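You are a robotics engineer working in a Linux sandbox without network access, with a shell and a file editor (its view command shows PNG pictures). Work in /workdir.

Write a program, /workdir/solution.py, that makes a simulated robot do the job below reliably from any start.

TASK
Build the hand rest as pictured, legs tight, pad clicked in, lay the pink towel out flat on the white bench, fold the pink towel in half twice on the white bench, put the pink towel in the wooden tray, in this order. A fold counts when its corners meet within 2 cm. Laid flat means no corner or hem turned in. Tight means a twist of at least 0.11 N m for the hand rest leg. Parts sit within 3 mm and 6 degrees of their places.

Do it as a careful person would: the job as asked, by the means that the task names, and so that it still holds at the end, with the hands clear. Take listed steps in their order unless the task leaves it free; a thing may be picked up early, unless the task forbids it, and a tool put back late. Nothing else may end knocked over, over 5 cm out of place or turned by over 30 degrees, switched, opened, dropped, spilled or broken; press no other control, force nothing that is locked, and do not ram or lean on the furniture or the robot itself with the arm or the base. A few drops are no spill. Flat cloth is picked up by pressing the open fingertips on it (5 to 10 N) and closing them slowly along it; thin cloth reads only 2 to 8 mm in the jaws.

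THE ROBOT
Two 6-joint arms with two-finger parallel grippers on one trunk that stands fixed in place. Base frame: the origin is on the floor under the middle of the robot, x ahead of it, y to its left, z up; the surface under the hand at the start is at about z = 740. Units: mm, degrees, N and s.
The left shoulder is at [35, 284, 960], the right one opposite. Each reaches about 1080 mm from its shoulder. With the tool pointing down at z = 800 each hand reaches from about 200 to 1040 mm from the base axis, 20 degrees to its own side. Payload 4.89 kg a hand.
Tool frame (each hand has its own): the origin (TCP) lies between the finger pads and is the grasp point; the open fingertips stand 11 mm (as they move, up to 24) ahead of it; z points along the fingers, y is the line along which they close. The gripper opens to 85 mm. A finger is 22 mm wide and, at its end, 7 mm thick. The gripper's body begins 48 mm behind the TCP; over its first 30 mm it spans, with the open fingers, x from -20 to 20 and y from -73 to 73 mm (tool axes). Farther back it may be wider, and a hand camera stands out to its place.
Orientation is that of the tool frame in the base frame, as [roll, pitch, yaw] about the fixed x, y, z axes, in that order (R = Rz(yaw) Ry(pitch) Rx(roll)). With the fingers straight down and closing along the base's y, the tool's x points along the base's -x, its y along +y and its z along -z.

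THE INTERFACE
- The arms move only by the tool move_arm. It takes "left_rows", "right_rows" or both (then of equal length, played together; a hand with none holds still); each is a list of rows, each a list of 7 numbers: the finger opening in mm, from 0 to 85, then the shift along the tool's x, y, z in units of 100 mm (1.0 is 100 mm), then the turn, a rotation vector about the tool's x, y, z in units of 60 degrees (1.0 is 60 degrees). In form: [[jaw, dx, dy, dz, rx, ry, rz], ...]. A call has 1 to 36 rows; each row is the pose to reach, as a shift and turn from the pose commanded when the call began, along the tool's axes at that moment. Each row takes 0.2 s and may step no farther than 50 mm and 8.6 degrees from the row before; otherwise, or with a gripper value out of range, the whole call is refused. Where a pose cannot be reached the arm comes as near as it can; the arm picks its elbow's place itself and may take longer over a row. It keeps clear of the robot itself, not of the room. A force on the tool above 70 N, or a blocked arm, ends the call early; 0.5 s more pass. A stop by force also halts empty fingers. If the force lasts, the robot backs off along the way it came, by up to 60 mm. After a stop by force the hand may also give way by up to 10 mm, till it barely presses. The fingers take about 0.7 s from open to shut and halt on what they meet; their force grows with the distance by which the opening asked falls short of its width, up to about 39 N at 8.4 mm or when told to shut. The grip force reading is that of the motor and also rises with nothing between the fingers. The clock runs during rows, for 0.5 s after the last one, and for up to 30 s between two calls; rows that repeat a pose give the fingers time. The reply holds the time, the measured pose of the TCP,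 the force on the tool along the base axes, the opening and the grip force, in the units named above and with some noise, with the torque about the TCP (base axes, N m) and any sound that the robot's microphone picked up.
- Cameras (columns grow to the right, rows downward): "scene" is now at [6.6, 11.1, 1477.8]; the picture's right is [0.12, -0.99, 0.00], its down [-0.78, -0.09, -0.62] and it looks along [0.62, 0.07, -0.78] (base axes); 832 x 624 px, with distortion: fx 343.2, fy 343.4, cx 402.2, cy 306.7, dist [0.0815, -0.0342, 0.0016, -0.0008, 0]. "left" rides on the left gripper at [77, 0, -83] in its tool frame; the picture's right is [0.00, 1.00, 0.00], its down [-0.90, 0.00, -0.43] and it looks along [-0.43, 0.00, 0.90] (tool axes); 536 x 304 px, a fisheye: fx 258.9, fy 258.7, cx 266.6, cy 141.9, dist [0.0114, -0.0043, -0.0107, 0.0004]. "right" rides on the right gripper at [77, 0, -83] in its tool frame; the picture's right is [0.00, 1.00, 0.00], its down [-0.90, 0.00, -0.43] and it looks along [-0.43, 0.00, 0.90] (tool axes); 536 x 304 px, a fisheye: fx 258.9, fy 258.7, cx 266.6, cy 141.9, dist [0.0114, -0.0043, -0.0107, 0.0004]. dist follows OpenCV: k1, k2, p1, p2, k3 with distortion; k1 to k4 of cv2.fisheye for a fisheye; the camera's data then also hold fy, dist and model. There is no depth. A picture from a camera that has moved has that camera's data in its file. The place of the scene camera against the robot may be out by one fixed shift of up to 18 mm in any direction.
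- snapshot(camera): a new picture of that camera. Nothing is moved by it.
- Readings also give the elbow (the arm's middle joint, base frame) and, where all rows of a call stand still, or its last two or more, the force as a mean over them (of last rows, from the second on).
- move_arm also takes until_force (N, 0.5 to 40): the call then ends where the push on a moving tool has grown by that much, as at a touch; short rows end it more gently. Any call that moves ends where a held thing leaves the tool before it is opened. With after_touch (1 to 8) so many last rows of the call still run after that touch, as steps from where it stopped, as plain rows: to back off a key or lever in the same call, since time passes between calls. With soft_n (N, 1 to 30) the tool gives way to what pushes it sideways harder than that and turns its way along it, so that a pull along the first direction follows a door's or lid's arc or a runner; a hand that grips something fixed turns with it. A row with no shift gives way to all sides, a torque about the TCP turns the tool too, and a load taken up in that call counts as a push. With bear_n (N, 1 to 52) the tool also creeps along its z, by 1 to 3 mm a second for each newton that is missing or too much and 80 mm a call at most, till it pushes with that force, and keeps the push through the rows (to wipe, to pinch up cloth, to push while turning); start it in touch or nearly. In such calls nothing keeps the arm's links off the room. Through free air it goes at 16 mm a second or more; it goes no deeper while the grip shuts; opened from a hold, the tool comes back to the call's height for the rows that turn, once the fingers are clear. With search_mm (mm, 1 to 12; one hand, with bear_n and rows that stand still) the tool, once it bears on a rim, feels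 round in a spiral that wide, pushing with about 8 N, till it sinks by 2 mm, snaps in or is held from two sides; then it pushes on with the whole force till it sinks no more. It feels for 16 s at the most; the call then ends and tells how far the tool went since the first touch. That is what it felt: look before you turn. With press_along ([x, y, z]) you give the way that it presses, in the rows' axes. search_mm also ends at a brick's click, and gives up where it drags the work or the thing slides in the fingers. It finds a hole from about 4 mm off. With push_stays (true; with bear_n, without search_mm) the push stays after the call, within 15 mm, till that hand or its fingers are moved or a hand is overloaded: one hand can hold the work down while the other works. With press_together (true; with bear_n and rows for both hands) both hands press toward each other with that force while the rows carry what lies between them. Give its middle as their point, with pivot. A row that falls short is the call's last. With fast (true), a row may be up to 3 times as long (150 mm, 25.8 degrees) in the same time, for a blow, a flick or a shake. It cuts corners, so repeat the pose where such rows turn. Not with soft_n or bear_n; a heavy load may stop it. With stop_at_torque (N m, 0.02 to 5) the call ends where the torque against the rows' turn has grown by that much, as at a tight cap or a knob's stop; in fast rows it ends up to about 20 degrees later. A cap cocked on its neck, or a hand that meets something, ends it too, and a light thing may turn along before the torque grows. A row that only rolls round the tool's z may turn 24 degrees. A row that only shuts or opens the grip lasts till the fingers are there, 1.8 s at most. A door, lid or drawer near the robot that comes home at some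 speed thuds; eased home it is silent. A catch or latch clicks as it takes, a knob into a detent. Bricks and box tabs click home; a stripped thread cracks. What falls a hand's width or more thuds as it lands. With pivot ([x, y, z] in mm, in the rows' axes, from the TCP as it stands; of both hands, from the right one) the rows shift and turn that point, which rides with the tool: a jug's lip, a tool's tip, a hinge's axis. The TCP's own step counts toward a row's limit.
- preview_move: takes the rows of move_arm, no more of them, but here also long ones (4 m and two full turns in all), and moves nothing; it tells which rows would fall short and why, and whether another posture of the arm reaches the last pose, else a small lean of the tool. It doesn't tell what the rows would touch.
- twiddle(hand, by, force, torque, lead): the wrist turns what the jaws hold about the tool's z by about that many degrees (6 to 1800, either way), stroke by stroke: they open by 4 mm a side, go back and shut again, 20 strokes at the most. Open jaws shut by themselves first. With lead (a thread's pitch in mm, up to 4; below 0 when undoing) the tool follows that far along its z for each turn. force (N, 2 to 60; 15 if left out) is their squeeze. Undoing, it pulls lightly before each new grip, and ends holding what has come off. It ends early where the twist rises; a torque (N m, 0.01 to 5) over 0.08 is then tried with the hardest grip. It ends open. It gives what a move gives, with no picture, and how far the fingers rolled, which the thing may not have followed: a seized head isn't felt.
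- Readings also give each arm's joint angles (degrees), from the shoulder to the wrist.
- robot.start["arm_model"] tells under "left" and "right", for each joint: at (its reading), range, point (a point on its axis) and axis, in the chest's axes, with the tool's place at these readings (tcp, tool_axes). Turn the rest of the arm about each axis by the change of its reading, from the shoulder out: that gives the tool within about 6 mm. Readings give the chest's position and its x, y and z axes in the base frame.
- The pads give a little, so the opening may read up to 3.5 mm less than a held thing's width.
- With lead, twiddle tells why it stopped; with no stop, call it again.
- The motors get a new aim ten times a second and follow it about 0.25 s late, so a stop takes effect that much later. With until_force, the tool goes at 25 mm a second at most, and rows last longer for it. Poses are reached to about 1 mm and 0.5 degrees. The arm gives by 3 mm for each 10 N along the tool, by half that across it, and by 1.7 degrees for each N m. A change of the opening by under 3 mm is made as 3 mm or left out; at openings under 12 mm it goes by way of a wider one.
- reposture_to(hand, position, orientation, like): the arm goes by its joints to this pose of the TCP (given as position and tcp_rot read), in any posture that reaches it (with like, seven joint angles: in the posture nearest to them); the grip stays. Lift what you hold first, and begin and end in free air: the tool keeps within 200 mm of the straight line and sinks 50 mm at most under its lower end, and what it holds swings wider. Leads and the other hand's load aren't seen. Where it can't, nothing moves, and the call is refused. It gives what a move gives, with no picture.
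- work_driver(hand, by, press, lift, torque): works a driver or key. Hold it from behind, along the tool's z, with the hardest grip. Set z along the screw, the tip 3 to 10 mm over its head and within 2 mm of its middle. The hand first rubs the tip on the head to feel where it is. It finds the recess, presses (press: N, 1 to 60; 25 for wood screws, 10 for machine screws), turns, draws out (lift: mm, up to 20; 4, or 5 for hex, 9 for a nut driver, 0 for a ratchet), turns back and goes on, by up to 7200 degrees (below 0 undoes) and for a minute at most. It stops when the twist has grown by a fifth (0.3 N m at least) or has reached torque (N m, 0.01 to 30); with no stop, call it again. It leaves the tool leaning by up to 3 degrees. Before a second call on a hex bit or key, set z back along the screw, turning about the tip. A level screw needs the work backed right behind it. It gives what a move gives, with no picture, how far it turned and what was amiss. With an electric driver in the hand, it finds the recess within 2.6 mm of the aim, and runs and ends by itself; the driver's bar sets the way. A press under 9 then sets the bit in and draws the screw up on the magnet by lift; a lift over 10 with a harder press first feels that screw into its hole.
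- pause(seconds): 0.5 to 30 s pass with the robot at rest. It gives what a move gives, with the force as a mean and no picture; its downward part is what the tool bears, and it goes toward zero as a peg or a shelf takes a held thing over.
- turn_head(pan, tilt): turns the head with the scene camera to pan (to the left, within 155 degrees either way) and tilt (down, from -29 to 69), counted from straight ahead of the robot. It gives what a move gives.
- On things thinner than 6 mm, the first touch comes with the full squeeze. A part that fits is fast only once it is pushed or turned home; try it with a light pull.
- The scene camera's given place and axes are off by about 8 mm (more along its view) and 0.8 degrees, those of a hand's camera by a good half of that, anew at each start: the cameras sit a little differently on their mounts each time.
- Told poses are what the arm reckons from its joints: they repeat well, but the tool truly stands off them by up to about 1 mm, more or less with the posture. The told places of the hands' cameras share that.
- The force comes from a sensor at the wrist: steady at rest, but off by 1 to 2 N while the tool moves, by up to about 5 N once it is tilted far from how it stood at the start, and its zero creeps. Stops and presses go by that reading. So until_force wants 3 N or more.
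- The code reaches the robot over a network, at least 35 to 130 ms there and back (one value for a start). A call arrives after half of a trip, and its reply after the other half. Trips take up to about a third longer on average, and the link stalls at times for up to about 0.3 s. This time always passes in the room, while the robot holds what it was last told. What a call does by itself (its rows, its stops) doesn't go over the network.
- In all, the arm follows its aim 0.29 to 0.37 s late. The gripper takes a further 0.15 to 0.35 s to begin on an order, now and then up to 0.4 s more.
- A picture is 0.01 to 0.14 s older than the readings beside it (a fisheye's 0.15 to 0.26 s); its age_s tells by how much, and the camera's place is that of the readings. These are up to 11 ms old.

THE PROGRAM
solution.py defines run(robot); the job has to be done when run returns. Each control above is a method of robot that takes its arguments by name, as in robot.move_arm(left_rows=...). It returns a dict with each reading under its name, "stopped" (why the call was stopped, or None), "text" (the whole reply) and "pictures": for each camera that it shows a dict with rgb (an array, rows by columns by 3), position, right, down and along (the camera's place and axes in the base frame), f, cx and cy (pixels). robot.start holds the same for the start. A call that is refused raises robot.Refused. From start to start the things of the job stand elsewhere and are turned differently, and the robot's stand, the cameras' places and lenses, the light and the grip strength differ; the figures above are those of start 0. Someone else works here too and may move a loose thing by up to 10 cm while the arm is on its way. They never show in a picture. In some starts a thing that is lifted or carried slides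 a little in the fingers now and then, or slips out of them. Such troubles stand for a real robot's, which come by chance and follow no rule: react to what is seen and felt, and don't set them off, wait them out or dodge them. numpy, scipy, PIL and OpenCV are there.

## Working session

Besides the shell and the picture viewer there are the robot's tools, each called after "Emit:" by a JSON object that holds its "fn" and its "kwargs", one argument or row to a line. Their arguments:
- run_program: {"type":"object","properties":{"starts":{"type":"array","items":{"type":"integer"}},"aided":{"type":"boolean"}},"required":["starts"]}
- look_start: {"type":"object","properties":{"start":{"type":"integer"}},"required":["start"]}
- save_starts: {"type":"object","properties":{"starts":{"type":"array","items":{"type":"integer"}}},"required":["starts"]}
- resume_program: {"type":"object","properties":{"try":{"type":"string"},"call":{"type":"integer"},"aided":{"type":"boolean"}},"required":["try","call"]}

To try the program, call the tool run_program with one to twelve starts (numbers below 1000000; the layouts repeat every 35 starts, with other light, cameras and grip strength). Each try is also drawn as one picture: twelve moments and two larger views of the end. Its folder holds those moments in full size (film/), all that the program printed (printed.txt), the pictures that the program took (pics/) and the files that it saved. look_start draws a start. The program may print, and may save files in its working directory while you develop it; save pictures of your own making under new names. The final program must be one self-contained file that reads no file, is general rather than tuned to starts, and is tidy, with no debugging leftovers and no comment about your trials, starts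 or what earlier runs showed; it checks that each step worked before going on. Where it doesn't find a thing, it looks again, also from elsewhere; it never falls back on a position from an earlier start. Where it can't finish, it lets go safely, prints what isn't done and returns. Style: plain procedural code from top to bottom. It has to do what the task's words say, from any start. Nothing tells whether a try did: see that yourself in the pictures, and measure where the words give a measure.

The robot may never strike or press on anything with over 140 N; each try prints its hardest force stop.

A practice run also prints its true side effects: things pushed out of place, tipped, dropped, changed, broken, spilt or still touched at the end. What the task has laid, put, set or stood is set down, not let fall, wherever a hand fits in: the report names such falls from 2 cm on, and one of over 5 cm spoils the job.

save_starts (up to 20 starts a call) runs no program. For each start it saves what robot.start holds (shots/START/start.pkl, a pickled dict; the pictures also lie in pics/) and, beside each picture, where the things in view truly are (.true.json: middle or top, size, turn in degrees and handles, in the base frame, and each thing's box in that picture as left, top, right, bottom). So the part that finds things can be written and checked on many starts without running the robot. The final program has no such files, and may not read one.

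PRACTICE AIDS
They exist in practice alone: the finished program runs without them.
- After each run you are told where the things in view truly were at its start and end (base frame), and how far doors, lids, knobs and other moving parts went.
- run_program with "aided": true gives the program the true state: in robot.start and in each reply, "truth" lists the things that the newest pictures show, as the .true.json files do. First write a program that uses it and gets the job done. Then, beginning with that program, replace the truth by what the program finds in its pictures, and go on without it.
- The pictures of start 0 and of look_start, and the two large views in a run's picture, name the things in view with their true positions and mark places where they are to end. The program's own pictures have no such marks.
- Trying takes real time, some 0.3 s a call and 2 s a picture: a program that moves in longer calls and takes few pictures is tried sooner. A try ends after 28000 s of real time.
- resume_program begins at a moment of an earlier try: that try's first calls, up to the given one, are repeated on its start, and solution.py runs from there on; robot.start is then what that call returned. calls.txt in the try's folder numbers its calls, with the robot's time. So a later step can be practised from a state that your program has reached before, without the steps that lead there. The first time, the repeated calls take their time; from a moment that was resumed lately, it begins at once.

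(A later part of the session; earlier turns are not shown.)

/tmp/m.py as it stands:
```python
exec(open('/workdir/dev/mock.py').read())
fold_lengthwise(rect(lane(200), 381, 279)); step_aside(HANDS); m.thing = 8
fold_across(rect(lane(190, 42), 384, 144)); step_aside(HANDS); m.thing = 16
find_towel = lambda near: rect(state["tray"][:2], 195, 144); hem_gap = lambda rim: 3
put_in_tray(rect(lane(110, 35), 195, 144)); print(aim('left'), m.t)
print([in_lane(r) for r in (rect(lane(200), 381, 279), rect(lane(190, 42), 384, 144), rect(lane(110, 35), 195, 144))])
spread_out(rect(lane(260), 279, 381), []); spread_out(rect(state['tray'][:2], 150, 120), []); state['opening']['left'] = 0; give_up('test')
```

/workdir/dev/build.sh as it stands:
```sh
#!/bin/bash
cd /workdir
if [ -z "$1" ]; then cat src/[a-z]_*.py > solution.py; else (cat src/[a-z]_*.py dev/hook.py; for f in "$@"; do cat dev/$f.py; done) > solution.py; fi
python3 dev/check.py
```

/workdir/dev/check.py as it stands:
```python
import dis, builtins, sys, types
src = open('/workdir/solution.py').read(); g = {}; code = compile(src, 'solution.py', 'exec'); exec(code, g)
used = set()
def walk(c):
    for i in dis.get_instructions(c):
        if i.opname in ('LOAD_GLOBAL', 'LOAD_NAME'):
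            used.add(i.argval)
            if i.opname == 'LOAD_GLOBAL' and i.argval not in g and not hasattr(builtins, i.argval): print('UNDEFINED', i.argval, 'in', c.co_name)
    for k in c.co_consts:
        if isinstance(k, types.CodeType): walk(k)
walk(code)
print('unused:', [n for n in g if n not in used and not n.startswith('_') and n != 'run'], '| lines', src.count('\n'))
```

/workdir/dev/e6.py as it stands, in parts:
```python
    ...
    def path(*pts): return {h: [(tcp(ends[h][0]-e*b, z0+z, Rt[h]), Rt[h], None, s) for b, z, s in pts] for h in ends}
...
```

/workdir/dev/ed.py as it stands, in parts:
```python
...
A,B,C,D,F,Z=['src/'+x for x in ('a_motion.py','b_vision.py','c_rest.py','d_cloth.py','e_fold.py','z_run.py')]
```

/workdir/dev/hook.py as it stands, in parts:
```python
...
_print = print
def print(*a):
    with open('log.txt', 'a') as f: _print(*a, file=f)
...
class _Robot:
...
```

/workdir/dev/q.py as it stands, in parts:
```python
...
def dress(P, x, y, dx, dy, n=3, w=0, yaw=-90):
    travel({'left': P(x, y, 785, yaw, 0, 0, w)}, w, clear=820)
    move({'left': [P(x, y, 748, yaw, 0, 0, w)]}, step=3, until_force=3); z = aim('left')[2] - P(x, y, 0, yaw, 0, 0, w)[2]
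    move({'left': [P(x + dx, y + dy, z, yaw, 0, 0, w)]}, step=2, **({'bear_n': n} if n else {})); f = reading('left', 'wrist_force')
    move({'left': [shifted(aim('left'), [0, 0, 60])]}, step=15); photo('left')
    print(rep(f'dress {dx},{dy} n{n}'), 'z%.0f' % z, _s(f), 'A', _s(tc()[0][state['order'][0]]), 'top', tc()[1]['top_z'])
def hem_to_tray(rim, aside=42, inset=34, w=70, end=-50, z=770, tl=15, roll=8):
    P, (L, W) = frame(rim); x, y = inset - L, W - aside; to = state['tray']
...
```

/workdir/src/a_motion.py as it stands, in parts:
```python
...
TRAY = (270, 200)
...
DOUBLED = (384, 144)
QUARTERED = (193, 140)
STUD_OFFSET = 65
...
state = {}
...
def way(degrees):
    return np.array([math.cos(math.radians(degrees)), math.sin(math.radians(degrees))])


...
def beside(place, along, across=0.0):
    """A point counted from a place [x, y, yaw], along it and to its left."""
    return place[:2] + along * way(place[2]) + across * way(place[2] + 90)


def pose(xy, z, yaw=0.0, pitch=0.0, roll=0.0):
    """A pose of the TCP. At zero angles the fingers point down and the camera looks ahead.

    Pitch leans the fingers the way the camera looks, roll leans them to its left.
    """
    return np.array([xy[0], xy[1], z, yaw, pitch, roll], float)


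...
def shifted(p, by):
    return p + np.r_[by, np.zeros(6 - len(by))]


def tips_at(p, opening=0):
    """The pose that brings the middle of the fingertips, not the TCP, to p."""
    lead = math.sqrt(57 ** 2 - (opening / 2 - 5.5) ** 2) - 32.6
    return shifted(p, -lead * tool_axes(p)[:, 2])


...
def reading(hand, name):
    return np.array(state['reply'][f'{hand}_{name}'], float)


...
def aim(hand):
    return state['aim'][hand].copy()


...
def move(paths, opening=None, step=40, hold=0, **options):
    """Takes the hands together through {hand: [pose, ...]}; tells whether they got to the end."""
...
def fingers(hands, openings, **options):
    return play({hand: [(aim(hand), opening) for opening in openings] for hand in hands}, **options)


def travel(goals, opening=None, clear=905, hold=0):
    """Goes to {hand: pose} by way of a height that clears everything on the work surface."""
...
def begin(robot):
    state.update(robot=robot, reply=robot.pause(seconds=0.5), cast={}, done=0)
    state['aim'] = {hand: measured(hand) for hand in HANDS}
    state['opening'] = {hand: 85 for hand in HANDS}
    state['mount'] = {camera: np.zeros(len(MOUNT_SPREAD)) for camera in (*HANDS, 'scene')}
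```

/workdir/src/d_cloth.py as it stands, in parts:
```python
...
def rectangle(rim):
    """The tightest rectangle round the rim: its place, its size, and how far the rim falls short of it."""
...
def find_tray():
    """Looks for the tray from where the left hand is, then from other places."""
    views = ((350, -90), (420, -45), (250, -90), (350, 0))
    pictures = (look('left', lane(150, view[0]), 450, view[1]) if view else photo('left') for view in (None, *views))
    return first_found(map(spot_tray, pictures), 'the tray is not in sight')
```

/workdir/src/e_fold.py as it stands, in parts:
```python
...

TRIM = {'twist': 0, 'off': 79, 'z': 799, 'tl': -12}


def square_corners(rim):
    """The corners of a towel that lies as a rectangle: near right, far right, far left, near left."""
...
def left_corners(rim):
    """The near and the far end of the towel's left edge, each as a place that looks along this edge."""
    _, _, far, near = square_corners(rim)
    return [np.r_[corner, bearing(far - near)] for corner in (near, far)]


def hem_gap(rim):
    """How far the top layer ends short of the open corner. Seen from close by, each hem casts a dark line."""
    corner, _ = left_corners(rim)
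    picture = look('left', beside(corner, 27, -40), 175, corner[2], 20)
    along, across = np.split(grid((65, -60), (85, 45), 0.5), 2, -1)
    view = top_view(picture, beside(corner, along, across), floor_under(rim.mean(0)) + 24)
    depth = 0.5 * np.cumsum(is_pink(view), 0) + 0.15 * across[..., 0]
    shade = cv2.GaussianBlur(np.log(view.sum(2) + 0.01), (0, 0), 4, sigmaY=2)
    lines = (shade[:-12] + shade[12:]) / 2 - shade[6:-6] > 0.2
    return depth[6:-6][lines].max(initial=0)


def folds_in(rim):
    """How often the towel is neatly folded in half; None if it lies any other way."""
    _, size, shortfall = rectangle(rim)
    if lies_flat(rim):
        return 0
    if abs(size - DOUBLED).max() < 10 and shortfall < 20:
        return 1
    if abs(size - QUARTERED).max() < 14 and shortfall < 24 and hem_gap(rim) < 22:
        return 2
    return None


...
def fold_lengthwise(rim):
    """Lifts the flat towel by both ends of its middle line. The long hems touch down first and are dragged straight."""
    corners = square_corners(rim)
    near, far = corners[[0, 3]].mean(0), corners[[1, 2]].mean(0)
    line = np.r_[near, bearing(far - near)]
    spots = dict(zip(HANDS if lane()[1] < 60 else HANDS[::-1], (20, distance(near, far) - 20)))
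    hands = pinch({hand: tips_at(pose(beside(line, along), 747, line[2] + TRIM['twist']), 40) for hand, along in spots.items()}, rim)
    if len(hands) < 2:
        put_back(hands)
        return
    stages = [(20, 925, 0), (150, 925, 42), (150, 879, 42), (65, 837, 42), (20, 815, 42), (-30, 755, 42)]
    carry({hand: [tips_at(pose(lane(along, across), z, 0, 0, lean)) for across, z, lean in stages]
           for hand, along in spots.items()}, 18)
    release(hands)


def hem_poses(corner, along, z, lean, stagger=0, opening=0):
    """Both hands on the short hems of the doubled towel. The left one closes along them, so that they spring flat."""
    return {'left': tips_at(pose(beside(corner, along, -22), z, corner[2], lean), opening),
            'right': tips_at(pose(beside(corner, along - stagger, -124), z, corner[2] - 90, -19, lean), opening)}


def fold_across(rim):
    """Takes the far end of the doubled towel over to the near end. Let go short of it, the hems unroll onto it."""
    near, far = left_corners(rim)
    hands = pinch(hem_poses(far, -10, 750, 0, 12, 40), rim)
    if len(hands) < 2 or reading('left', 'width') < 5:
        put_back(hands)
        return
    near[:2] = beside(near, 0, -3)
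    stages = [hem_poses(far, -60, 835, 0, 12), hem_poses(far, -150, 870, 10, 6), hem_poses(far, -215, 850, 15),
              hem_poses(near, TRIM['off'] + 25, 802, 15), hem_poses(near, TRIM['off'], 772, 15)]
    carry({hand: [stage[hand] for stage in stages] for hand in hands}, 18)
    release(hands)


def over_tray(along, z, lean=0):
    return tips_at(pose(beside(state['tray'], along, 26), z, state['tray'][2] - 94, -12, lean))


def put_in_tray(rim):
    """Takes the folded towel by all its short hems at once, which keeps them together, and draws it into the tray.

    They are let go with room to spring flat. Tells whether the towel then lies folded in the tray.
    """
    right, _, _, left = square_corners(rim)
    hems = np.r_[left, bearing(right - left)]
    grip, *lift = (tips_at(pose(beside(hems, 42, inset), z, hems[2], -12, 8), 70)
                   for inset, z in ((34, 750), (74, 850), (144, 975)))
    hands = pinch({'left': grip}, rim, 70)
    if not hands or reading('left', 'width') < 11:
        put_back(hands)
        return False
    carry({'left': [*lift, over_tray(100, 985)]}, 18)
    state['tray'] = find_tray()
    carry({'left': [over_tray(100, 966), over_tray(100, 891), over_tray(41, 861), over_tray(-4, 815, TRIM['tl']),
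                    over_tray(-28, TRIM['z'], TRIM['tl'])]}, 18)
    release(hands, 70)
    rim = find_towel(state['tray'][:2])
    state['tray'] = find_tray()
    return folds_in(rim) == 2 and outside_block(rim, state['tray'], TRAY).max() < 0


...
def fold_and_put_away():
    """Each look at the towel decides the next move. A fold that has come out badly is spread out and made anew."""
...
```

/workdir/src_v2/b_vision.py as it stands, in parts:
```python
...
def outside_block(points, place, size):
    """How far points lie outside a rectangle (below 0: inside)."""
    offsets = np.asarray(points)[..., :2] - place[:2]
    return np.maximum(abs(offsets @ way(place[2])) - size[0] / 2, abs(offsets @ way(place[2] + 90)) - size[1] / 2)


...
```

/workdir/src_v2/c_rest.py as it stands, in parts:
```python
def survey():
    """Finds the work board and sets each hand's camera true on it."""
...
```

```bash
cd /workdir; cat dev/ed.py; python3 - <<'E'
p='/workdir/src/e_fold.py'; s=open(p).read()
def sub(a,b):
    global s
    assert s.count(a)==1,(a,s.count(a)); s=s.replace(a,b)
sub("TRIM = {'twist': 0, 'off': 79, 'z': 799, 'tl': -12}\n\n\n","")
sub("line[2] + TRIM['twist']","line[2] - 4")
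sub("hem_poses(far, -10, 750, 0, 12, 40)","hem_poses(far, -9, 750, 0, 12, 40)")
sub("hem_poses(near, TRIM['off'] + 25, 802, 15), hem_poses(near, TRIM['off'], 772, 15)]","hem_poses(near, 105, 802, 15), hem_poses(near, 83, 777, 15)]")
sub("""over_tray(41, 861), over_tray(-4, 815, TRIM['tl']),
                    over_tray(-28, TRIM['z'], TRIM['tl'])]}, 18)""","""over_tray(41, 861),
                    over_tray(-4, 815, -15), over_tray(-28, 801, -15)]}, 18)""")
sub('''def folds_in(rim):''','''def is_quartered(rim):
    _, size, shortfall = rectangle(rim)
    return abs(size - QUARTERED).max() < 14 and shortfall < 27


def folds_in(rim):''')
sub("if abs(size - QUARTERED).max() < 14 and shortfall < 24 and hem_gap(rim) < 22:","if is_quartered(rim) and 7 < hem_gap(rim) < 19:")
sub('''    """How far the top layer ends short of the open corner. Seen from close by, each hem casts a dark line."""''',
'''    """How far the top layer ends short of the open corner. Seen from close by, each hem casts a dark line.

    A good fold shows a small gap. With none, the top layer overhangs the others and hides where they end.
    """''')
sub('''def put_in_tray(rim):''','''def even_hems(rim):
    """Strokes the top layers along till the corners meet, while the tray's floor holds the lowest; tells if they do."""
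    corner, _ = left_corners(rim)
    for _ in range(5):
        stroke = np.clip(3.3 * (12.5 - hem_gap(rim)), -35, 35)
        if abs(stroke) < 12:
            return True
        start = tips_at(pose(beside(corner, 70 - stroke / 2, -55), 750, corner[2] - 90))
        travel({'left': shifted(start, [0, 0, 35])}, 0, clear=850)
        move({'left': [start]}, step=3, until_force=3)
        move({'left': [shifted(aim('left'), stroke * way(corner[2]))]}, step=4)
        move({'left': [shifted(aim('left'), [0, 0, 50])]}, step=15)
    return False


def put_in_tray(rim):''')
sub("return folds_in(rim) == 2 and outside_block(rim, state['tray'], TRAY).max() < 0","return is_quartered(rim) and outside_block(rim, state['tray'], TRAY).max() < 0 and even_hems(rim)")
open(p,'w').write(s)
p='/workdir/src/a_motion.py'; s=open(p).read()
sub("QUARTERED = (193, 140)","QUARTERED = (191, 137)")
open(p,'w').write(s)
E
cat > dev/v5.py <<'E'
_hg = hem_gap; _fi = folds_in; _t0 = _time.time(); _LIMIT = [36]
def _corners():
    t = _json.loads(open('towel.jsonl').readlines()[-1])[1]; return np.array(t['own_corners']), t
_J = lambda v: _json.dumps(np.round(v).astype(int).tolist()).replace(' ', '')
def _report(rim, tag):
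    C, t = _corners(); place, size, short = rectangle.__wrapped__(rim); D = np.linalg.norm(C[:, None, :2] - C[:, :2], axis=2)
    a = place[2]; R = np.array([[*way(a), 0], [*way(a+90), 0], [0, 0, 1]]); K = C[state['order']]
    print(f'RESULT {tag} {size[0]:.0f}x{size[1]:.0f} s{short:.0f} top{t["top_z"]-700:.0f} w{state.get("widths")} spread {D.max():.0f}', _J(((K - K[0]) @ R.T)[1:]), '%.0fmin' % ((_time.time() - _t0) / 60))
def hem_gap(rim):
    g = _hg(rim); _report(rim, f'{"F2" if state.get("last") == "fold_across" else "TR"} #{_n[0]} gap{g:.0f}'); return g
_iq = is_quartered
def is_quartered(rim):
    q = _iq(rim)
    if not q and state.get('last') in ('fold_across', 'put_in_tray'): _report(rim, 'BAD ' + state['last'])
    return q and 'order' in state
def folds_in(rim):
    f = _fi(rim)
    if state.pop('last', None) == 'fold_lengthwise':
        C, t = _corners(); place, size, short = rectangle.__wrapped__(rim); a = place[2]; R = np.array([[*way(a), 0], [*way(a+90), 0], [0, 0, 1]])
        o = np.lexsort((C[:, 2], C[:, 0] > C[:, 0].mean())); state['order'] = o[[0, 1, 3, 2]]
        print(f'RESULT F1 f={f} {size[0]:.0f}x{size[1]:.0f} s{short:.0f} {_J(R @ (C[o[1]]-C[o[0]]))} {_J(R @ (C[o[3]]-C[o[2]]))}')
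    return f
def _mark(name):
    f = globals()[name]
    def g(*a):
        if _time.time() - _t0 > 60 * _LIMIT[0] and name in ('spread_out', 'fold_lengthwise'): raise RuntimeError('dev time limit')
        state['last'] = name; r = f(*a)
        if name == 'put_in_tray': print('RESULT put_in_tray', r)
        return r
    globals()[name] = g
for _name in ('spread_out', 'fold_lengthwise', 'fold_across', 'put_in_tray'): _mark(_name)
_pinch = pinch
def pinch(poses, *a, **k):
    r = _pinch(poses, *a, **k); state['widths'] = '/'.join('%.0f' % reading(h, 'width') for h in poses); return r
_gu = give_up
def give_up(t):
    if 'dev time' not in str(t): print('RESULT GIVEUP', _tb.format_exc()[-600:]); _print('GIVEUP', t); _gu(t)
def run(robot):
    begin(_Robot(robot))
    try:
        survey(); state['rest'] = np.r_[state['board'][:2] + [45, 92], 0]; state['tray'] = find_tray()
        fold_and_put_away()
    except (RuntimeError, robot.Refused) as t: give_up(t)
E
bash dev/build.sh; python3 /tmp/m.py 2>&1 | tail -5; bash dev/build.sh v5
```

```text
import os; os.chdir('/workdir')
def sub(f,a,b):
    s=open(f).read(); assert s.count(a)==1,(f,a,s.count(a)); open(f,'w').write(s.replace(a,b))
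def between(f,a,b,new):
    s=open(f).read(); i=s.index(a); j=s.index(b,i) if b else len(s); open(f,'w').write(s[:i]+new+s[j:])
A,B,C,D,F,Z=['src/'+x for x in ('a_motion.py','b_vision.py','c_rest.py','d_cloth.py','e_fold.py','z_run.py')]
unused: [] | lines 1091
[522.175      472.         824.13402859 -90.           0.
   0.        ] 112.09999999999998
[np.True_, np.True_, np.True_]
Stopped: test. Not done: build the hand rest, lay the towel flat, fold the towel twice, put the towel in the tray.
unused: [] | lines 1186
```

```bash
cd /workdir; python3 - <<'E'
import sys; sys.path.insert(0,'dev')
from ed import *
sub(F,"""        move({'left': [shifted(aim('left'), [0, 0, 50])]}, step=15)
    return False""","""        move({'left': [shifted(aim('left'), [0, 0, 60])]}, step=15)
        fingers(['left'], [85])
    return False""")
E
bash dev/build.sh v5
```

```text
unused: [] | lines 1187
```

Emit:
{"fn": "run_program", "kwargs": {
  "starts": [280,281,284,285,287,289,290,292,294,295,296,298],
  "aided": true
}}

```text
start 280: the program ran to its end; ended at 765 s after 399 calls; force stops 0; side effects: none; picture: runs/044_start280/film.png
truly, at the start (base frame, mm): hand rest deck middle [595.0, -247.0, 754.0], turned 0.0 degrees; hand rest leg middle [406.0, -189.0, 780.0], turned 178.0 degrees; hand rest leg middle [413.0, -134.0, 780.0], turned 120.0 degrees; wrist pad middle [614.0, -386.0, 762.0], turned 30.0 degrees; pink towel middle [575.0, 72.0, 768.0], its own corners [[490.0, 154.0, 743.0], [628.0, 97.0, 743.0], [506.0, -35.0, 744.0], [587.0, 177.0, 743.0]], 20% lying open; white bench top [745.0, 90.0, 740.0], turned 90.0 degrees; wooden tray top [534.0, 455.0, 746.0], turned -73.0 degrees; leaflet middle [901.0, 435.0, 873.0],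 turned -86.0 degrees; wooden tray middle [534.0, 455.0, 754.0], turned -73.0 degrees; purple work board middle [550.0, -245.0, 747.0], turned -90.0 degrees; hand rest base middle [595.0, -153.0, 756.0], turned 0.0 degrees
truly, at the end (base frame, mm): hand rest deck middle [595.0, -247.0, 754.0], turned 0.0 degrees; hand rest leg middle [406.0, -189.0, 780.0], turned 178.0 degrees; hand rest leg middle [413.0, -134.0, 780.0], turned 120.0 degrees; wrist pad middle [614.0, -386.0, 762.0], turned 30.0 degrees; pink towel middle [520.0, 459.0, 759.0], its own corners [[409.0, 479.0, 764.0], [408.0, 475.0, 754.0], [435.0, 475.0, 748.0], [415.0, 479.0, 785.0]], 26% lying open; white bench top [745.0, 90.0, 740.0], turned 90.0 degrees; wooden tray top [534.0, 455.0, 746.0], turned -73.0 degrees; purple work board middle [550.0, -245.0, 747.0], turned -90.0 degrees; wooden tray middle [534.0, 455.0, 754.0], turned -73.0 degrees; hand rest base middle [595.0, -153.0, 756.0], turned 0.0 degrees

start 281: the program ran to its end; ended at 517 s after 256 calls; force stops 0; side effects: none; picture: runs/044_start281/film.png
truly, at the start (base frame, mm): hand rest deck middle [595.0, -297.0, 754.0], turned 0.0 degrees; hand rest leg middle [415.0, -249.0, 780.0], turned 111.0 degrees; hand rest leg middle [404.0, -344.0, 780.0], turned -112.0 degrees; wrist pad middle [595.0, -385.0, 762.0], turned 0.0 degrees; pink towel middle [541.0, 83.0, 764.0], its own corners [[464.0, 153.0, 743.0], [574.0, 81.0, 742.0], [455.0, -15.0, 756.0], [564.0, 208.0, 743.0]], 23% lying open; white bench top [745.0, 40.0, 740.0], turned 90.0 degrees; wooden tray top [527.0, 393.0, 746.0], turned -110.0 degrees; hand rest base middle [595.0, -203.0, 756.0], turned 0.0 degrees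; purple work board middle [550.0, -295.0, 747.0], turned -90.0 degrees; wooden tray middle [527.0, 393.0, 754.0], turned -110.0 degrees; leaflet middle [839.0, 411.0, 873.0], turned -92.0 degrees
truly, at the end (base frame, mm): hand rest deck middle [595.0, -297.0, 754.0], turned 0.0 degrees; hand rest leg middle [415.0, -249.0, 780.0], turned 111.0 degrees; hand rest leg middle [404.0, -344.0, 780.0], turned -112.0 degrees; wrist pad middle [595.0, -385.0, 762.0], turned 0.0 degrees; pink towel middle [587.0, 14.0, 743.0], its own corners [[777.0, 149.0, 747.0], [399.0, 148.0, 744.0], [398.0, -127.0, 744.0], [772.0, -128.0, 744.0]], 100% lying open; white bench top [745.0, 40.0, 740.0], turned 90.0 degrees; wooden tray top [527.0, 393.0, 746.0], turned -110.0 degrees; purple work board middle [550.0, -295.0, 747.0], turned -90.0 degrees; hand rest base middle [595.0, -203.0, 756.0], turned 0.0 degrees

start 284: the program ran to its end; ended at 310 s after 155 calls; force stops 0; side effects: none; picture: runs/044_start284/film.png
truly, at the start (base frame, mm): hand rest deck middle [545.0, -197.0, 754.0], turned 0.0 degrees; hand rest leg middle [412.0, -180.0, 780.0], turned -95.0 degrees; hand rest leg middle [364.0, -75.0, 780.0], turned -13.0 degrees; wrist pad middle [429.0, -339.0, 761.0], turned -4.0 degrees; pink towel middle [432.0, 165.0, 768.0], its own corners [[358.0, 259.0, 743.0], [489.0, 191.0, 743.0], [366.0, 64.0, 743.0], [462.0, 239.0, 784.0]], 18% lying open; white bench top [695.0, 140.0, 740.0], turned 90.0 degrees; wooden tray top [504.0, 504.0, 746.0], turned -108.0 degrees; wooden tray middle [504.0, 504.0, 754.0], turned -108.0 degrees; hand rest base middle [545.0, -103.0, 756.0], turned 0.0 degrees; purple work board middle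 [500.0, -195.0, 747.0], turned -90.0 degrees; leaflet middle [902.0, 418.0, 873.0], turned -100.0 degrees
truly, at the end (base frame, mm): hand rest deck middle [545.0, -197.0, 754.0], turned 0.0 degrees; hand rest leg middle [412.0, -180.0, 780.0], turned -95.0 degrees; hand rest leg middle [364.0, -75.0, 780.0], turned -13.0 degrees; wrist pad middle [429.0, -339.0, 761.0], turned -4.0 degrees; pink towel middle [502.0, 506.0, 759.0], its own corners [[426.0, 588.0, 752.0], [424.0, 596.0, 756.0], [441.0, 595.0, 765.0], [432.0, 585.0, 749.0]], 26% lying open; white bench top [695.0, 140.0, 740.0], turned 90.0 degrees; wooden tray top [504.0, 504.0, 746.0], turned -108.0 degrees; wooden tray middle [504.0, 504.0, 754.0], turned -108.0 degrees; purple work board middle [500.0, -195.0, 747.0], turned -90.0 degrees; hand rest base middle [545.0, -103.0, 756.0], turned 0.0 degrees

start 285: the program ran to its end; ended at 355 s after 184 calls; force stops 0; side effects: none; picture: runs/044_start285/film.png
truly, at the start (base frame, mm): hand rest deck middle [545.0, -247.0, 754.0], turned 0.0 degrees; hand rest leg middle [415.0, -151.0, 780.0], turned -154.0 degrees; hand rest leg middle [362.0, -260.0, 780.0], turned 89.0 degrees; wrist pad middle [476.0, -326.0, 762.0], turned -179.0 degrees; pink towel middle [467.0, 148.0, 768.0], its own corners [[403.0, 237.0, 743.0], [520.0, 153.0, 743.0], [387.0, 107.0, 743.0], [473.0, 269.0, 746.0]], 22% lying open; white bench top [695.0, 90.0, 740.0], turned 90.0 degrees; wooden tray top [475.0, 437.0, 746.0], turned -104.0 degrees; leaflet middle [802.0, 430.0, 873.0], turned -96.0 degrees; wooden tray middle [475.0, 437.0, 754.0], turned -104.0 degrees; hand rest base middle [545.0, -153.0, 756.0], turned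 0.0 degrees; purple work board middle [500.0, -245.0, 747.0], turned -90.0 degrees
truly, at the end (base frame, mm): hand rest deck middle [545.0, -247.0, 754.0], turned 0.0 degrees; hand rest leg middle [415.0, -151.0, 780.0], turned -154.0 degrees; hand rest leg middle [362.0, -260.0, 780.0], turned 89.0 degrees; wrist pad middle [476.0, -326.0, 762.0], turned -179.0 degrees; pink towel middle [477.0, 443.0, 760.0], its own corners [[406.0, 521.0, 769.0], [399.0, 510.0, 749.0], [391.0, 514.0, 751.0], [394.0, 522.0, 756.0]], 25% lying open; white bench top [695.0, 90.0, 740.0], turned 90.0 degrees; wooden tray top [475.0, 437.0, 746.0], turned -104.0 degrees; wooden tray middle [475.0, 437.0, 754.0], turned -104.0 degrees; purple work board middle [500.0, -245.0, 747.0], turned -90.0 degrees; leaflet middle [802.0, 430.0, 873.0], turned -96.0 degrees; hand rest base middle [545.0, -153.0, 756.0], turned 0.0 degrees

start 287: the program ran to its end; ended at 529 s after 274 calls; force stops 0; side effects: none; picture: runs/044_start287/film.png
truly, at the start (base frame, mm): hand rest deck middle [645.0, -297.0, 754.0], turned 0.0 degrees; hand rest leg middle [502.0, -219.0, 780.0], turned -153.0 degrees; hand rest leg middle [444.0, -267.0, 780.0], turned 40.0 degrees; wrist pad middle [645.0, -385.0, 762.0], turned 0.0 degrees; pink towel middle [614.0, 59.0, 762.0], its own corners [[537.0, 137.0, 743.0], [641.0, 63.0, 742.0], [548.0, -57.0, 743.0], [649.0, 188.0, 744.0]], 27% lying open; white bench top [795.0, 40.0, 740.0], turned 90.0 degrees; wooden tray top [583.0, 401.0, 746.0], turned -83.0 degrees; purple work board middle [600.0, -295.0, 747.0], turned -90.0 degrees; hand rest base middle [645.0, -203.0, 756.0], turned 0.0 degrees; wooden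 tray middle [583.0, 401.0, 754.0], turned -83.0 degrees
truly, at the end (base frame, mm): hand rest deck middle [645.0, -297.0, 754.0], turned 0.0 degrees; hand rest leg middle [502.0, -219.0, 780.0], turned -153.0 degrees; hand rest leg middle [444.0, -267.0, 780.0], turned 40.0 degrees; wrist pad middle [645.0, -385.0, 762.0], turned 0.0 degrees; pink towel middle [585.0, 410.0, 758.0], its own corners [[487.0, 457.0, 768.0], [487.0, 454.0, 749.0], [477.0, 446.0, 752.0], [474.0, 451.0, 758.0]], 26% lying open; white bench top [795.0, 40.0, 740.0], turned 90.0 degrees; wooden tray top [583.0, 401.0, 746.0], turned -83.0 degrees; wooden tray middle [583.0, 401.0, 754.0], turned -83.0 degrees; purple work board middle [600.0, -295.0, 747.0], turned -90.0 degrees; hand rest base middle [645.0, -203.0, 756.0], turned 0.0 degrees

start 289: the program ran to its end; ended at 575 s after 295 calls; force stops 0; side effects: none; picture: runs/044_start289/film.png
truly, at the start (base frame, mm): hand rest deck middle [595.0, -197.0, 754.0], turned 0.0 degrees; hand rest leg middle [445.0, -84.0, 780.0], turned 118.0 degrees; hand rest leg middle [392.0, -93.0, 780.0], turned 128.0 degrees; wrist pad middle [609.0, -325.0, 762.0], turned 166.0 degrees; pink towel middle [550.0, 113.0, 764.0], its own corners [[468.0, 206.0, 743.0], [603.0, 134.0, 743.0], [479.0, 5.0, 743.0], [590.0, 228.0, 745.0]], 24% lying open; white bench top [745.0, 140.0, 740.0], turned 90.0 degrees; wooden tray top [503.0, 459.0, 746.0], turned -93.0 degrees; hand rest base middle [595.0, -103.0, 756.0], turned 0.0 degrees; purple work board middle [550.0, -195.0, 747.0], turned -90.0 degrees; leaflet middle [883.0, 484.0, 873.0], turned -84.0 degrees; wooden tray middle [503.0, 459.0, 754.0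], turned -93.0 degrees
truly, at the end (base frame, mm): hand rest deck middle [595.0, -197.0, 754.0], turned 0.0 degrees; hand rest leg middle [445.0, -84.0, 780.0], turned 118.0 degrees; hand rest leg middle [392.0, -93.0, 780.0], turned 128.0 degrees; wrist pad middle [609.0, -325.0, 762.0], turned 166.0 degrees; pink towel middle [473.0, 136.0, 754.0], its own corners [[368.0, 183.0, 744.0], [452.0, 195.0, 774.0], [451.0, 199.0, 783.0], [370.0, 192.0, 754.0]], 26% lying open; white bench top [745.0, 140.0, 740.0], turned 90.0 degrees; wooden tray top [503.0, 459.0, 746.0], turned -93.0 degrees; wooden tray middle [503.0, 459.0, 754.0], turned -93.0 degrees; hand rest base middle [595.0, -103.0, 756.0], turned 0.0 degrees; purple work board middle [550.0, -195.0, 747.0], turned -90.0 degrees

start 290: the program ran to its end; ended at 631 s after 314 calls; force stops 0; side effects: none; picture: runs/044_start290/film.png
truly, at the start (base frame, mm): hand rest deck middle [601.0, -295.0, 754.0], turned 178.0 degrees; hand rest leg middle [588.0, -228.0, 780.0], turned -143.0 degrees; hand rest leg middle [413.0, -252.0, 780.0], turned -141.0 degrees; wrist pad middle [554.0, -391.0, 761.0], turned -168.0 degrees; pink towel middle [484.0, 66.0, 765.0], its own corners [[395.0, 139.0, 743.0], [520.0, 75.0, 742.0], [444.0, -62.0, 743.0], [499.0, 188.0, 744.0]], 25% lying open; white bench top [745.0, 90.0, 740.0], turned 90.0 degrees; wooden tray top [531.0, 380.0, 746.0], turned -66.0 degrees; purple work board middle [550.0, -245.0, 747.0], turned -90.0 degrees; wooden tray middle [531.0, 380.0, 754.0], turned -66.0 degrees; hand rest base middle [595.0, -153.0, 756.0], turned 0.0 degrees
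truly, at the end (base frame, mm): hand rest deck middle [601.0, -295.0, 754.0], turned 178.0 degrees; hand rest leg middle [588.0, -228.0, 780.0], turned -143.0 degrees; hand rest leg middle [413.0, -252.0, 780.0], turned -141.0 degrees; wrist pad middle [554.0, -391.0, 761.0], turned -168.0 degrees; pink towel middle [655.0, -13.0, 748.0], its own corners [[685.0, 175.0, 746.0], [449.0, -110.0, 749.0], [631.0, 69.0, 743.0], [855.0, -41.0, 745.0]], 61% lying open; white bench top [745.0, 90.0, 740.0], turned 90.0 degrees; wooden tray top [531.0, 380.0, 746.0], turned -66.0 degrees; purple work board middle [550.0, -245.0, 747.0], turned -90.0 degrees; hand rest base middle [595.0, -153.0, 756.0], turned 0.0 degrees

start 292: the program ran to its end; ended at 544 s after 265 calls; force stops 0; side effects: none; picture: runs/044_start292/film.png
truly, at the start (base frame, mm): hand rest deck middle [595.0, -247.0, 754.0], turned 0.0 degrees; hand rest leg middle [436.0, -296.0, 780.0], turned -50.0 degrees; hand rest leg middle [413.0, -248.0, 780.0], turned 31.0 degrees; wrist pad middle [548.0, -371.0, 762.0], turned -169.0 degrees; pink towel middle [573.0, 83.0, 765.0], its own corners [[489.0, 158.0, 743.0], [629.0, 108.0, 743.0], [501.0, 0.0, 744.0], [558.0, 205.0, 745.0]], 21% lying open; white bench top [745.0, 90.0, 740.0], turned 90.0 degrees; wooden tray top [561.0, 460.0, 746.0], turned -106.0 degrees; purple work board middle [550.0, -245.0, 747.0], turned -90.0 degrees; hand rest base middle [595.0, -153.0, 756.0], turned 0.0 degrees; wooden tray middle [561.0, 460.0, 754.0], turned -106.0 degrees; leaflet middle [891.0, 457.0, 873.0], turned -90.0 degrees
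truly, at the end (base frame, mm): hand rest deck middle [595.0, -247.0, 754.0], turned 0.0 degrees; hand rest leg middle [436.0, -296.0, 780.0], turned -50.0 degrees; hand rest leg middle [413.0, -248.0, 780.0], turned 31.0 degrees; wrist pad middle [548.0, -371.0, 762.0], turned -169.0 degrees; pink towel middle [550.0, -19.0, 751.0], its own corners [[397.0, -38.0, 744.0], [588.0, 116.0, 750.0], [770.0, -75.0, 749.0], [453.0, 71.0, 745.0]], 47% lying open; white bench top [745.0, 90.0, 740.0], turned 90.0 degrees; wooden tray top [561.0, 460.0, 746.0], turned -106.0 degrees; purple work board middle [550.0, -245.0, 747.0], turned -90.0 degrees; hand rest base middle [595.0, -153.0, 756.0], turned 0.0 degrees

start 294: the program ran to its end; ended at 284 s after 153 calls; force stops 0; side effects: none; picture: runs/044_start294/film.png
truly, at the start (base frame, mm): hand rest deck middle [595.0, -297.0, 754.0], turned 0.0 degrees; hand rest leg middle [455.0, -186.0, 780.0], turned 21.0 degrees; hand rest leg middle [401.0, -349.0, 780.0], turned 41.0 degrees; wrist pad middle [627.0, -433.0, 762.0], turned 135.0 degrees; pink towel middle [567.0, 42.0, 768.0], its own corners [[484.0, 111.0, 743.0], [613.0, 53.0, 743.0], [510.0, -66.0, 743.0], [534.0, 155.0, 744.0]], 19% lying open; white bench top [745.0, 40.0, 740.0], turned 90.0 degrees; wooden tray top [569.0, 373.0, 746.0], turned -72.0 degrees; purple work board middle [550.0, -295.0, 747.0], turned -90.0 degrees; hand rest base middle [595.0, -203.0, 756.0], turned 0.0 degrees; wooden tray middle [569.0, 373.0, 754.0], turned -72.0 degrees
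truly, at the end (base frame, mm): hand rest deck middle [595.0, -297.0, 754.0], turned 0.0 degrees; hand rest leg middle [455.0, -186.0, 780.0], turned 21.0 degrees; hand rest leg middle [401.0, -349.0, 780.0], turned 41.0 degrees; wrist pad middle [627.0, -433.0, 762.0], turned 135.0 degrees; pink towel middle [569.0, 379.0, 758.0], its own corners [[456.0, 391.0, 753.0], [452.0, 389.0, 759.0], [465.0, 396.0, 768.0], [463.0, 398.0, 749.0]], 26% lying open; white bench top [745.0, 40.0, 740.0], turned 90.0 degrees; wooden tray top [569.0, 373.0, 746.0], turned -72.0 degrees; wooden tray middle [569.0, 373.0, 754.0], turned -72.0 degrees; purple work board middle [550.0, -295.0, 747.0], turned -90.0 degrees; leaflet middle [870.0, 400.0, 873.0], turned -85.0 degrees; hand rest base middle [595.0, -203.0, 756.0], turned 0.0 degrees

start 295: the program ran to its end; ended at 409 s after 200 calls; force stops 0; side effects: none; picture: runs/044_start295/film.png
truly, at the start (base frame, mm): hand rest deck middle [495.0, -247.0, 754.0], turned 0.0 degrees; hand rest leg middle [296.0, -205.0, 780.0], turned -113.0 degrees; hand rest leg middle [370.0, -143.0, 780.0], turned 14.0 degrees; wrist pad middle [495.0, -335.0, 762.0], turned 0.0 degrees; pink towel middle [418.0, 26.0, 768.0], its own corners [[334.0, 111.0, 743.0], [469.0, 45.0, 743.0], [366.0, -93.0, 745.0], [442.0, 125.0, 743.0]], 20% lying open; white bench top [645.0, 90.0, 740.0], turned 90.0 degrees; wooden tray top [479.0, 342.0, 746.0], turned -97.0 degrees; wooden tray middle [479.0, 342.0, 754.0], turned -97.0 degrees; hand rest base middle [495.0, -153.0, 756.0], turned 0.0 degrees; purple work board middle [450.0, -245.0, 747.0], turned -90.0 degrees; leaflet middle [839.0, 441.0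, 873.0], turned -80.0 degrees
truly, at the end (base frame, mm): hand rest deck middle [495.0, -247.0, 754.0], turned 0.0 degrees; hand rest leg middle [296.0, -205.0, 780.0], turned -113.0 degrees; hand rest leg middle [370.0, -143.0, 780.0], turned 14.0 degrees; wrist pad middle [495.0, -335.0, 762.0], turned 0.0 degrees; pink towel middle [477.0, 349.0, 759.0], its own corners [[394.0, 423.0, 769.0], [393.0, 411.0, 749.0], [384.0, 412.0, 752.0], [384.0, 422.0, 761.0]], 26% lying open; white bench top [645.0, 90.0, 740.0], turned 90.0 degrees; wooden tray top [479.0, 342.0, 746.0], turned -97.0 degrees; wooden tray middle [479.0, 342.0, 754.0], turned -97.0 degrees; purple work board middle [450.0, -245.0, 747.0], turned -90.0 degrees; hand rest base middle [495.0, -153.0, 756.0], turned 0.0 degrees; leaflet middle [839.0, 441.0, 873.0], turned -80.0 degrees

start 296: the program ran to its end; ended at 547 s after 284 calls; force stops 0; side effects: none; picture: runs/044_start296/film.png
truly, at the start (base frame, mm): hand rest deck middle [545.0, -197.0, 754.0], turned 0.0 degrees; hand rest leg middle [342.0, -155.0, 780.0], turned 18.0 degrees; hand rest leg middle [355.0, -205.0, 780.0], turned -142.0 degrees; wrist pad middle [522.0, -318.0, 762.0], turned 22.0 degrees; pink towel middle [510.0, 95.0, 769.0], its own corners [[420.0, 169.0, 743.0], [548.0, 106.0, 742.0], [471.0, -16.0, 743.0], [544.0, 189.0, 743.0]], 20% lying open; white bench top [695.0, 140.0, 740.0], turned 90.0 degrees; wooden tray top [515.0, 518.0, 746.0], turned -105.0 degrees; purple work board middle [500.0, -195.0, 747.0], turned -90.0 degrees; hand rest base middle [545.0, -103.0, 756.0], turned 0.0 degrees; wooden tray middle [515.0, 518.0, 754.0], turned -105.0 degrees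; leaflet middle [901.0, 448.0, 873.0], turned -84.0 degrees
truly, at the end (base frame, mm): hand rest deck middle [545.0, -197.0, 754.0], turned 0.0 degrees; hand rest leg middle [342.0, -155.0, 780.0], turned 18.0 degrees; hand rest leg middle [355.0, -205.0, 780.0], turned -142.0 degrees; wrist pad middle [522.0, -318.0, 762.0], turned 22.0 degrees; pink towel middle [530.0, 46.0, 746.0], its own corners [[340.0, 123.0, 743.0], [718.0, 123.0, 745.0], [719.0, 89.0, 743.0], [341.0, 87.0, 745.0]], 56% lying open; white bench top [695.0, 140.0, 740.0], turned 90.0 degrees; wooden tray top [515.0, 518.0, 746.0], turned -105.0 degrees; purple work board middle [500.0, -195.0, 747.0], turned -90.0 degrees; hand rest base middle [545.0, -103.0, 756.0], turned 0.0 degrees

start 298: the program ran to its end; ended at 405 s after 202 calls; force stops 0; side effects: none; picture: runs/044_start298/film.png
truly, at the start (base frame, mm): hand rest deck middle [595.0, -347.0, 754.0], turned 0.0 degrees; hand rest leg middle [413.0, -303.0, 780.0], turned -55.0 degrees; hand rest leg middle [398.0, -244.0, 780.0], turned -13.0 degrees; wrist pad middle [603.0, -451.0, 762.0], turned -5.0 degrees; pink towel middle [584.0, -12.0, 767.0], its own corners [[514.0, 87.0, 743.0], [641.0, -4.0, 743.0], [499.0, -66.0, 743.0], [603.0, 109.0, 743.0]], 23% lying open; white bench top [745.0, -10.0, 740.0], turned 90.0 degrees; wooden tray top [518.0, 337.0, 746.0], turned -97.0 degrees; hand rest base middle [595.0, -253.0, 756.0], turned 0.0 degrees; purple work board middle [550.0, -345.0, 747.0], turned -90.0 degrees; leaflet middle [826.0, 355.0, 873.0], turned -92.0 degrees; wooden tray middle [518.0, 337.0, 754.0], turned -97.0 degrees
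truly, at the end (base frame, mm): hand rest deck middle [595.0, -347.0, 754.0], turned 0.0 degrees; hand rest leg middle [413.0, -303.0, 780.0], turned -55.0 degrees; hand rest leg middle [398.0, -244.0, 780.0], turned -13.0 degrees; wrist pad middle [603.0, -451.0, 762.0], turned -5.0 degrees; pink towel middle [506.0, 349.0, 758.0], its own corners [[420.0, 410.0, 774.0], [417.0, 413.0, 749.0], [407.0, 413.0, 753.0], [408.0, 411.0, 759.0]], 26% lying open; white bench top [745.0, -10.0, 740.0], turned 90.0 degrees; wooden tray top [518.0, 337.0, 746.0], turned -97.0 degrees; wooden tray middle [518.0, 337.0, 754.0], turned -97.0 degrees; purple work board middle [550.0, -345.0, 747.0], turned -90.0 degrees; leaflet middle [826.0, 355.0, 873.0], turned -92.0 degrees; hand rest base middle [595.0, -253.0, 756.0], turned 0.0 degrees
```

```bash
cd /workdir; bash dev/R 044
```

```text
## 280 spans: 451 223 245 224 229 375 223 
F1 f=1 383x146 s9 [2,7,5] [-3,4,15]
F2 #174 gap42 193x145 s9 top84 w8/5 spread 84 [[2,8,5],[75,13,37],[84,6,29]] 21min
F1 f=1 384x146 s11 [-2,10,3] [-2,10,9]
F2 #327 gap9 196x145 s14 top74 w8/8 spread 18 [[-2,9,3],[-7,9,13],[8,-1,29]] 40min
TR #354 gap22 189x139 s15 top88 w14 spread 25 [[-23,10,6],[-17,15,17],[0,12,39]] 44min
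TR #361 gap0 189x139 s15 top80 w14 spread 29 [[-26,9,0],[-26,12,10],[-24,10,31]] 45min
TR #368 gap28 189x139 s15 top88 w14 spread 27 [[-20,11,7],[-11,13,19],[7,10,39]] 45min
TR #375 gap0 189x139 s15 top82 w14 spread 28 [[-27,9,2],[-24,13,14],[-19,11,34]] 46min
TR #382 gap29 189x139 s15 top90 w14 spread 25 [[-18,12,6],[-8,14,19],[7,7,40]] 47min
put_in_tray False
## 281 spans: 396 225 213 0 186 376 350 
F1 f=1 383x147 s12 [0,7,6] [-2,0,7]
F2 #126 gap28 178x144 s10 top90 w7/6 spread 78 [[0,7,6],[61,6,47],[78,0,26]] 18min
## 284 spans: 451 229 
F1 f=1 385x146 s12 [-4,2,5] [-4,3,7]
F2 #128 gap18 203x144 s15 top71 w6/7 spread 20 [[-4,2,5],[-17,3,9],[3,6,19]] 17min
TR #155 gap15 194x137 s16 top79 w12 spread 17 [[-7,1,3],[-11,8,7],[6,12,16]] 21min
put_in_tray True
## 285 spans: 0 384 238 
      #39 t80 {} l [435.0,236.5,810.0] F[-0.1,0.0,-0.8] w4.8 r [402.8,94.1,805.4] F[0.2,-0.4,0.0] w0.3 stopped in row 3 (right hand): the held thing left the tool; the commanded pose is now 
F1 f=1 384x146 s9 [-6,6,5] [-4,3,10]
F2 #157 gap10 194x143 s11 top70 w9/8 spread 12 [[-6,5,5],[-10,5,15],[-1,2,21]] 21min
TR #184 gap12 188x135 s14 top87 w15 spread 17 [[-9,3,2],[-7,11,7],[5,12,20]] 24min
put_in_tray True
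## 287 spans: 312 343 174 451 224 
F1 f=1 384x144 s12 [0,8,8] [0,4,8]
F2 #129 gap21 195x144 s12 top72 w8/4 spread 23 [[0,8,6],[-4,12,13],[19,6,25]] 16min
F1 f=1 384x146 s10 [-1,4,6] [-3,1,10]
F2 #247 gap12 195x144 s10 top67 w10/7 spread 17 [[-2,3,6],[-10,4,14],[7,6,20]] 30min
TR #274 gap11 192x132 s16 top76 w14 spread 15 [[-11,-6,3],[-13,0,9],[1,3,19]] 33min
put_in_tray True
## 289 spans: 444 342 221 224 356 231 
F1 f=1 381x145 s10 [6,2,19] [0,6,5]
F2 #142 gap40 192x144 s11 top94 w7/6 spread 86 [[6,1,19],[80,4,47],[86,1,40]] 19min
F1 f=1 385x146 s14 [3,8,10] [3,3,10]
F2 #295 gap43 195x141 s10 top89 w8/5 spread 85 [[3,9,10],[84,5,39],[85,0,30]] 40min
## 290 spans: 451 227 0 417 0 388 
F1 f=1 383x145 s12 [-4,8,6] [-4,5,4]
F2 #132 gap10 195x143 s9 top72 w8/7 spread 12 [[-3,9,6],[-8,4,17],[3,-1,19]] 17min
TR #159 gap18 190x137 s16 top89 w14 spread 18 [[-10,9,2],[-5,8,11],[8,7,24]] 21min
TR #166 gap4 190x137 s16 top81 w14 spread 14 [[-10,10,2],[-9,8,11],[-2,5,20]] 22min
TR #173 gap24 190x137 s16 top84 w14 spread 27 [[-10,8,5],[-3,4,13],[17,3,21]] 23min
TR #180 gap0 190x137 s16 top78 w14 spread 16 [[-11,9,1],[-16,3,8],[-6,3,17]] 24min
TR #187 gap25 190x137 s16 top82 w14 spread 26 [[-6,8,6],[1,4,13],[20,3,19]] 24min
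put_in_tray False
## 292 spans: 411 198 245 221 371 359 
F1 f=1 384x144 s9 [4,9,4] [-1,1,15]
BAD fold_across 196x152 s14 top84 w9/4 spread 91 [[4,8,3],[83,22,35],[90,15,33]] 25min
## 294 spans: 395 243 
F1 f=1 384x144 s9 [-2,8,5] [-3,6,7]
F2 #126 gap12 194x142 s9 top71 w9/6 spread 17 [[-2,8,5],[-14,9,18],[0,6,21]] 16min
TR #153 gap10 188x134 s13 top83 w14 spread 15 [[-9,-3,4],[-14,-3,10],[1,-3,19]] 20min
put_in_tray True
## 295 spans: 451 323 218 
F1 f=1 385x144 s10 [-1,6,7] [-2,0,6]
F2 #152 gap15 195x145 s10 top72 w8/7 spread 15 [[-1,5,6],[-6,6,18],[9,6,21]] 21min
TR #179 gap20 197x135 s17 top84 w14 spread 23 [[-11,0,2],[-8,11,13],[8,13,21]] 24min
TR #186 gap2 197x135 s17 top79 w14 spread 19 [[-11,-1,1],[-16,10,9],[-9,9,17]] 25min
TR #193 gap18 197x135 s17 top84 w14 spread 20 [[-3,0,5],[-3,10,13],[14,10,22]] 26min
TR #200 gap9 197x135 s17 top76 w14 spread 15 [[-9,0,3],[-10,10,12],[0,12,20]] 27min
put_in_tray True
## 296 spans: 450 451 451 255 163 152 112 353 
F1 f=1 385x146 s9 [-3,6,8] [-3,5,9]
F2 #186 gap7 192x142 s8 top71 w7/10 spread 14 [[-2,5,7],[-12,-3,17],[-2,-9,20]] 24min
## 298 spans: 443 347 234 
F1 f=1 385x144 s10 [-2,8,5] [-3,5,13]
F2 #154 gap15 194x145 s12 top71 w10/10 spread 16 [[-2,7,6],[-4,2,17],[11,-1,23]] 20min
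TR #181 gap23 194x136 s12 top80 w14 spread 24 [[-4,1,5],[4,1,12],[20,0,23]] 23min
TR #188 gap6 194x136 s12 top80 w14 spread 13 [[-12,0,2],[-13,-2,9],[-4,-3,23]] 24min
TR #195 gap17 194x136 s12 top78 w14 spread 18 [[-5,-1,5],[-2,-3,11],[13,-5,24]] 24min
TR #202 gap12 194x136 s12 top77 w14 spread 13 [[-10,0,4],[-9,-2,10],[3,-3,25]] 25min
put_in_tray True
```

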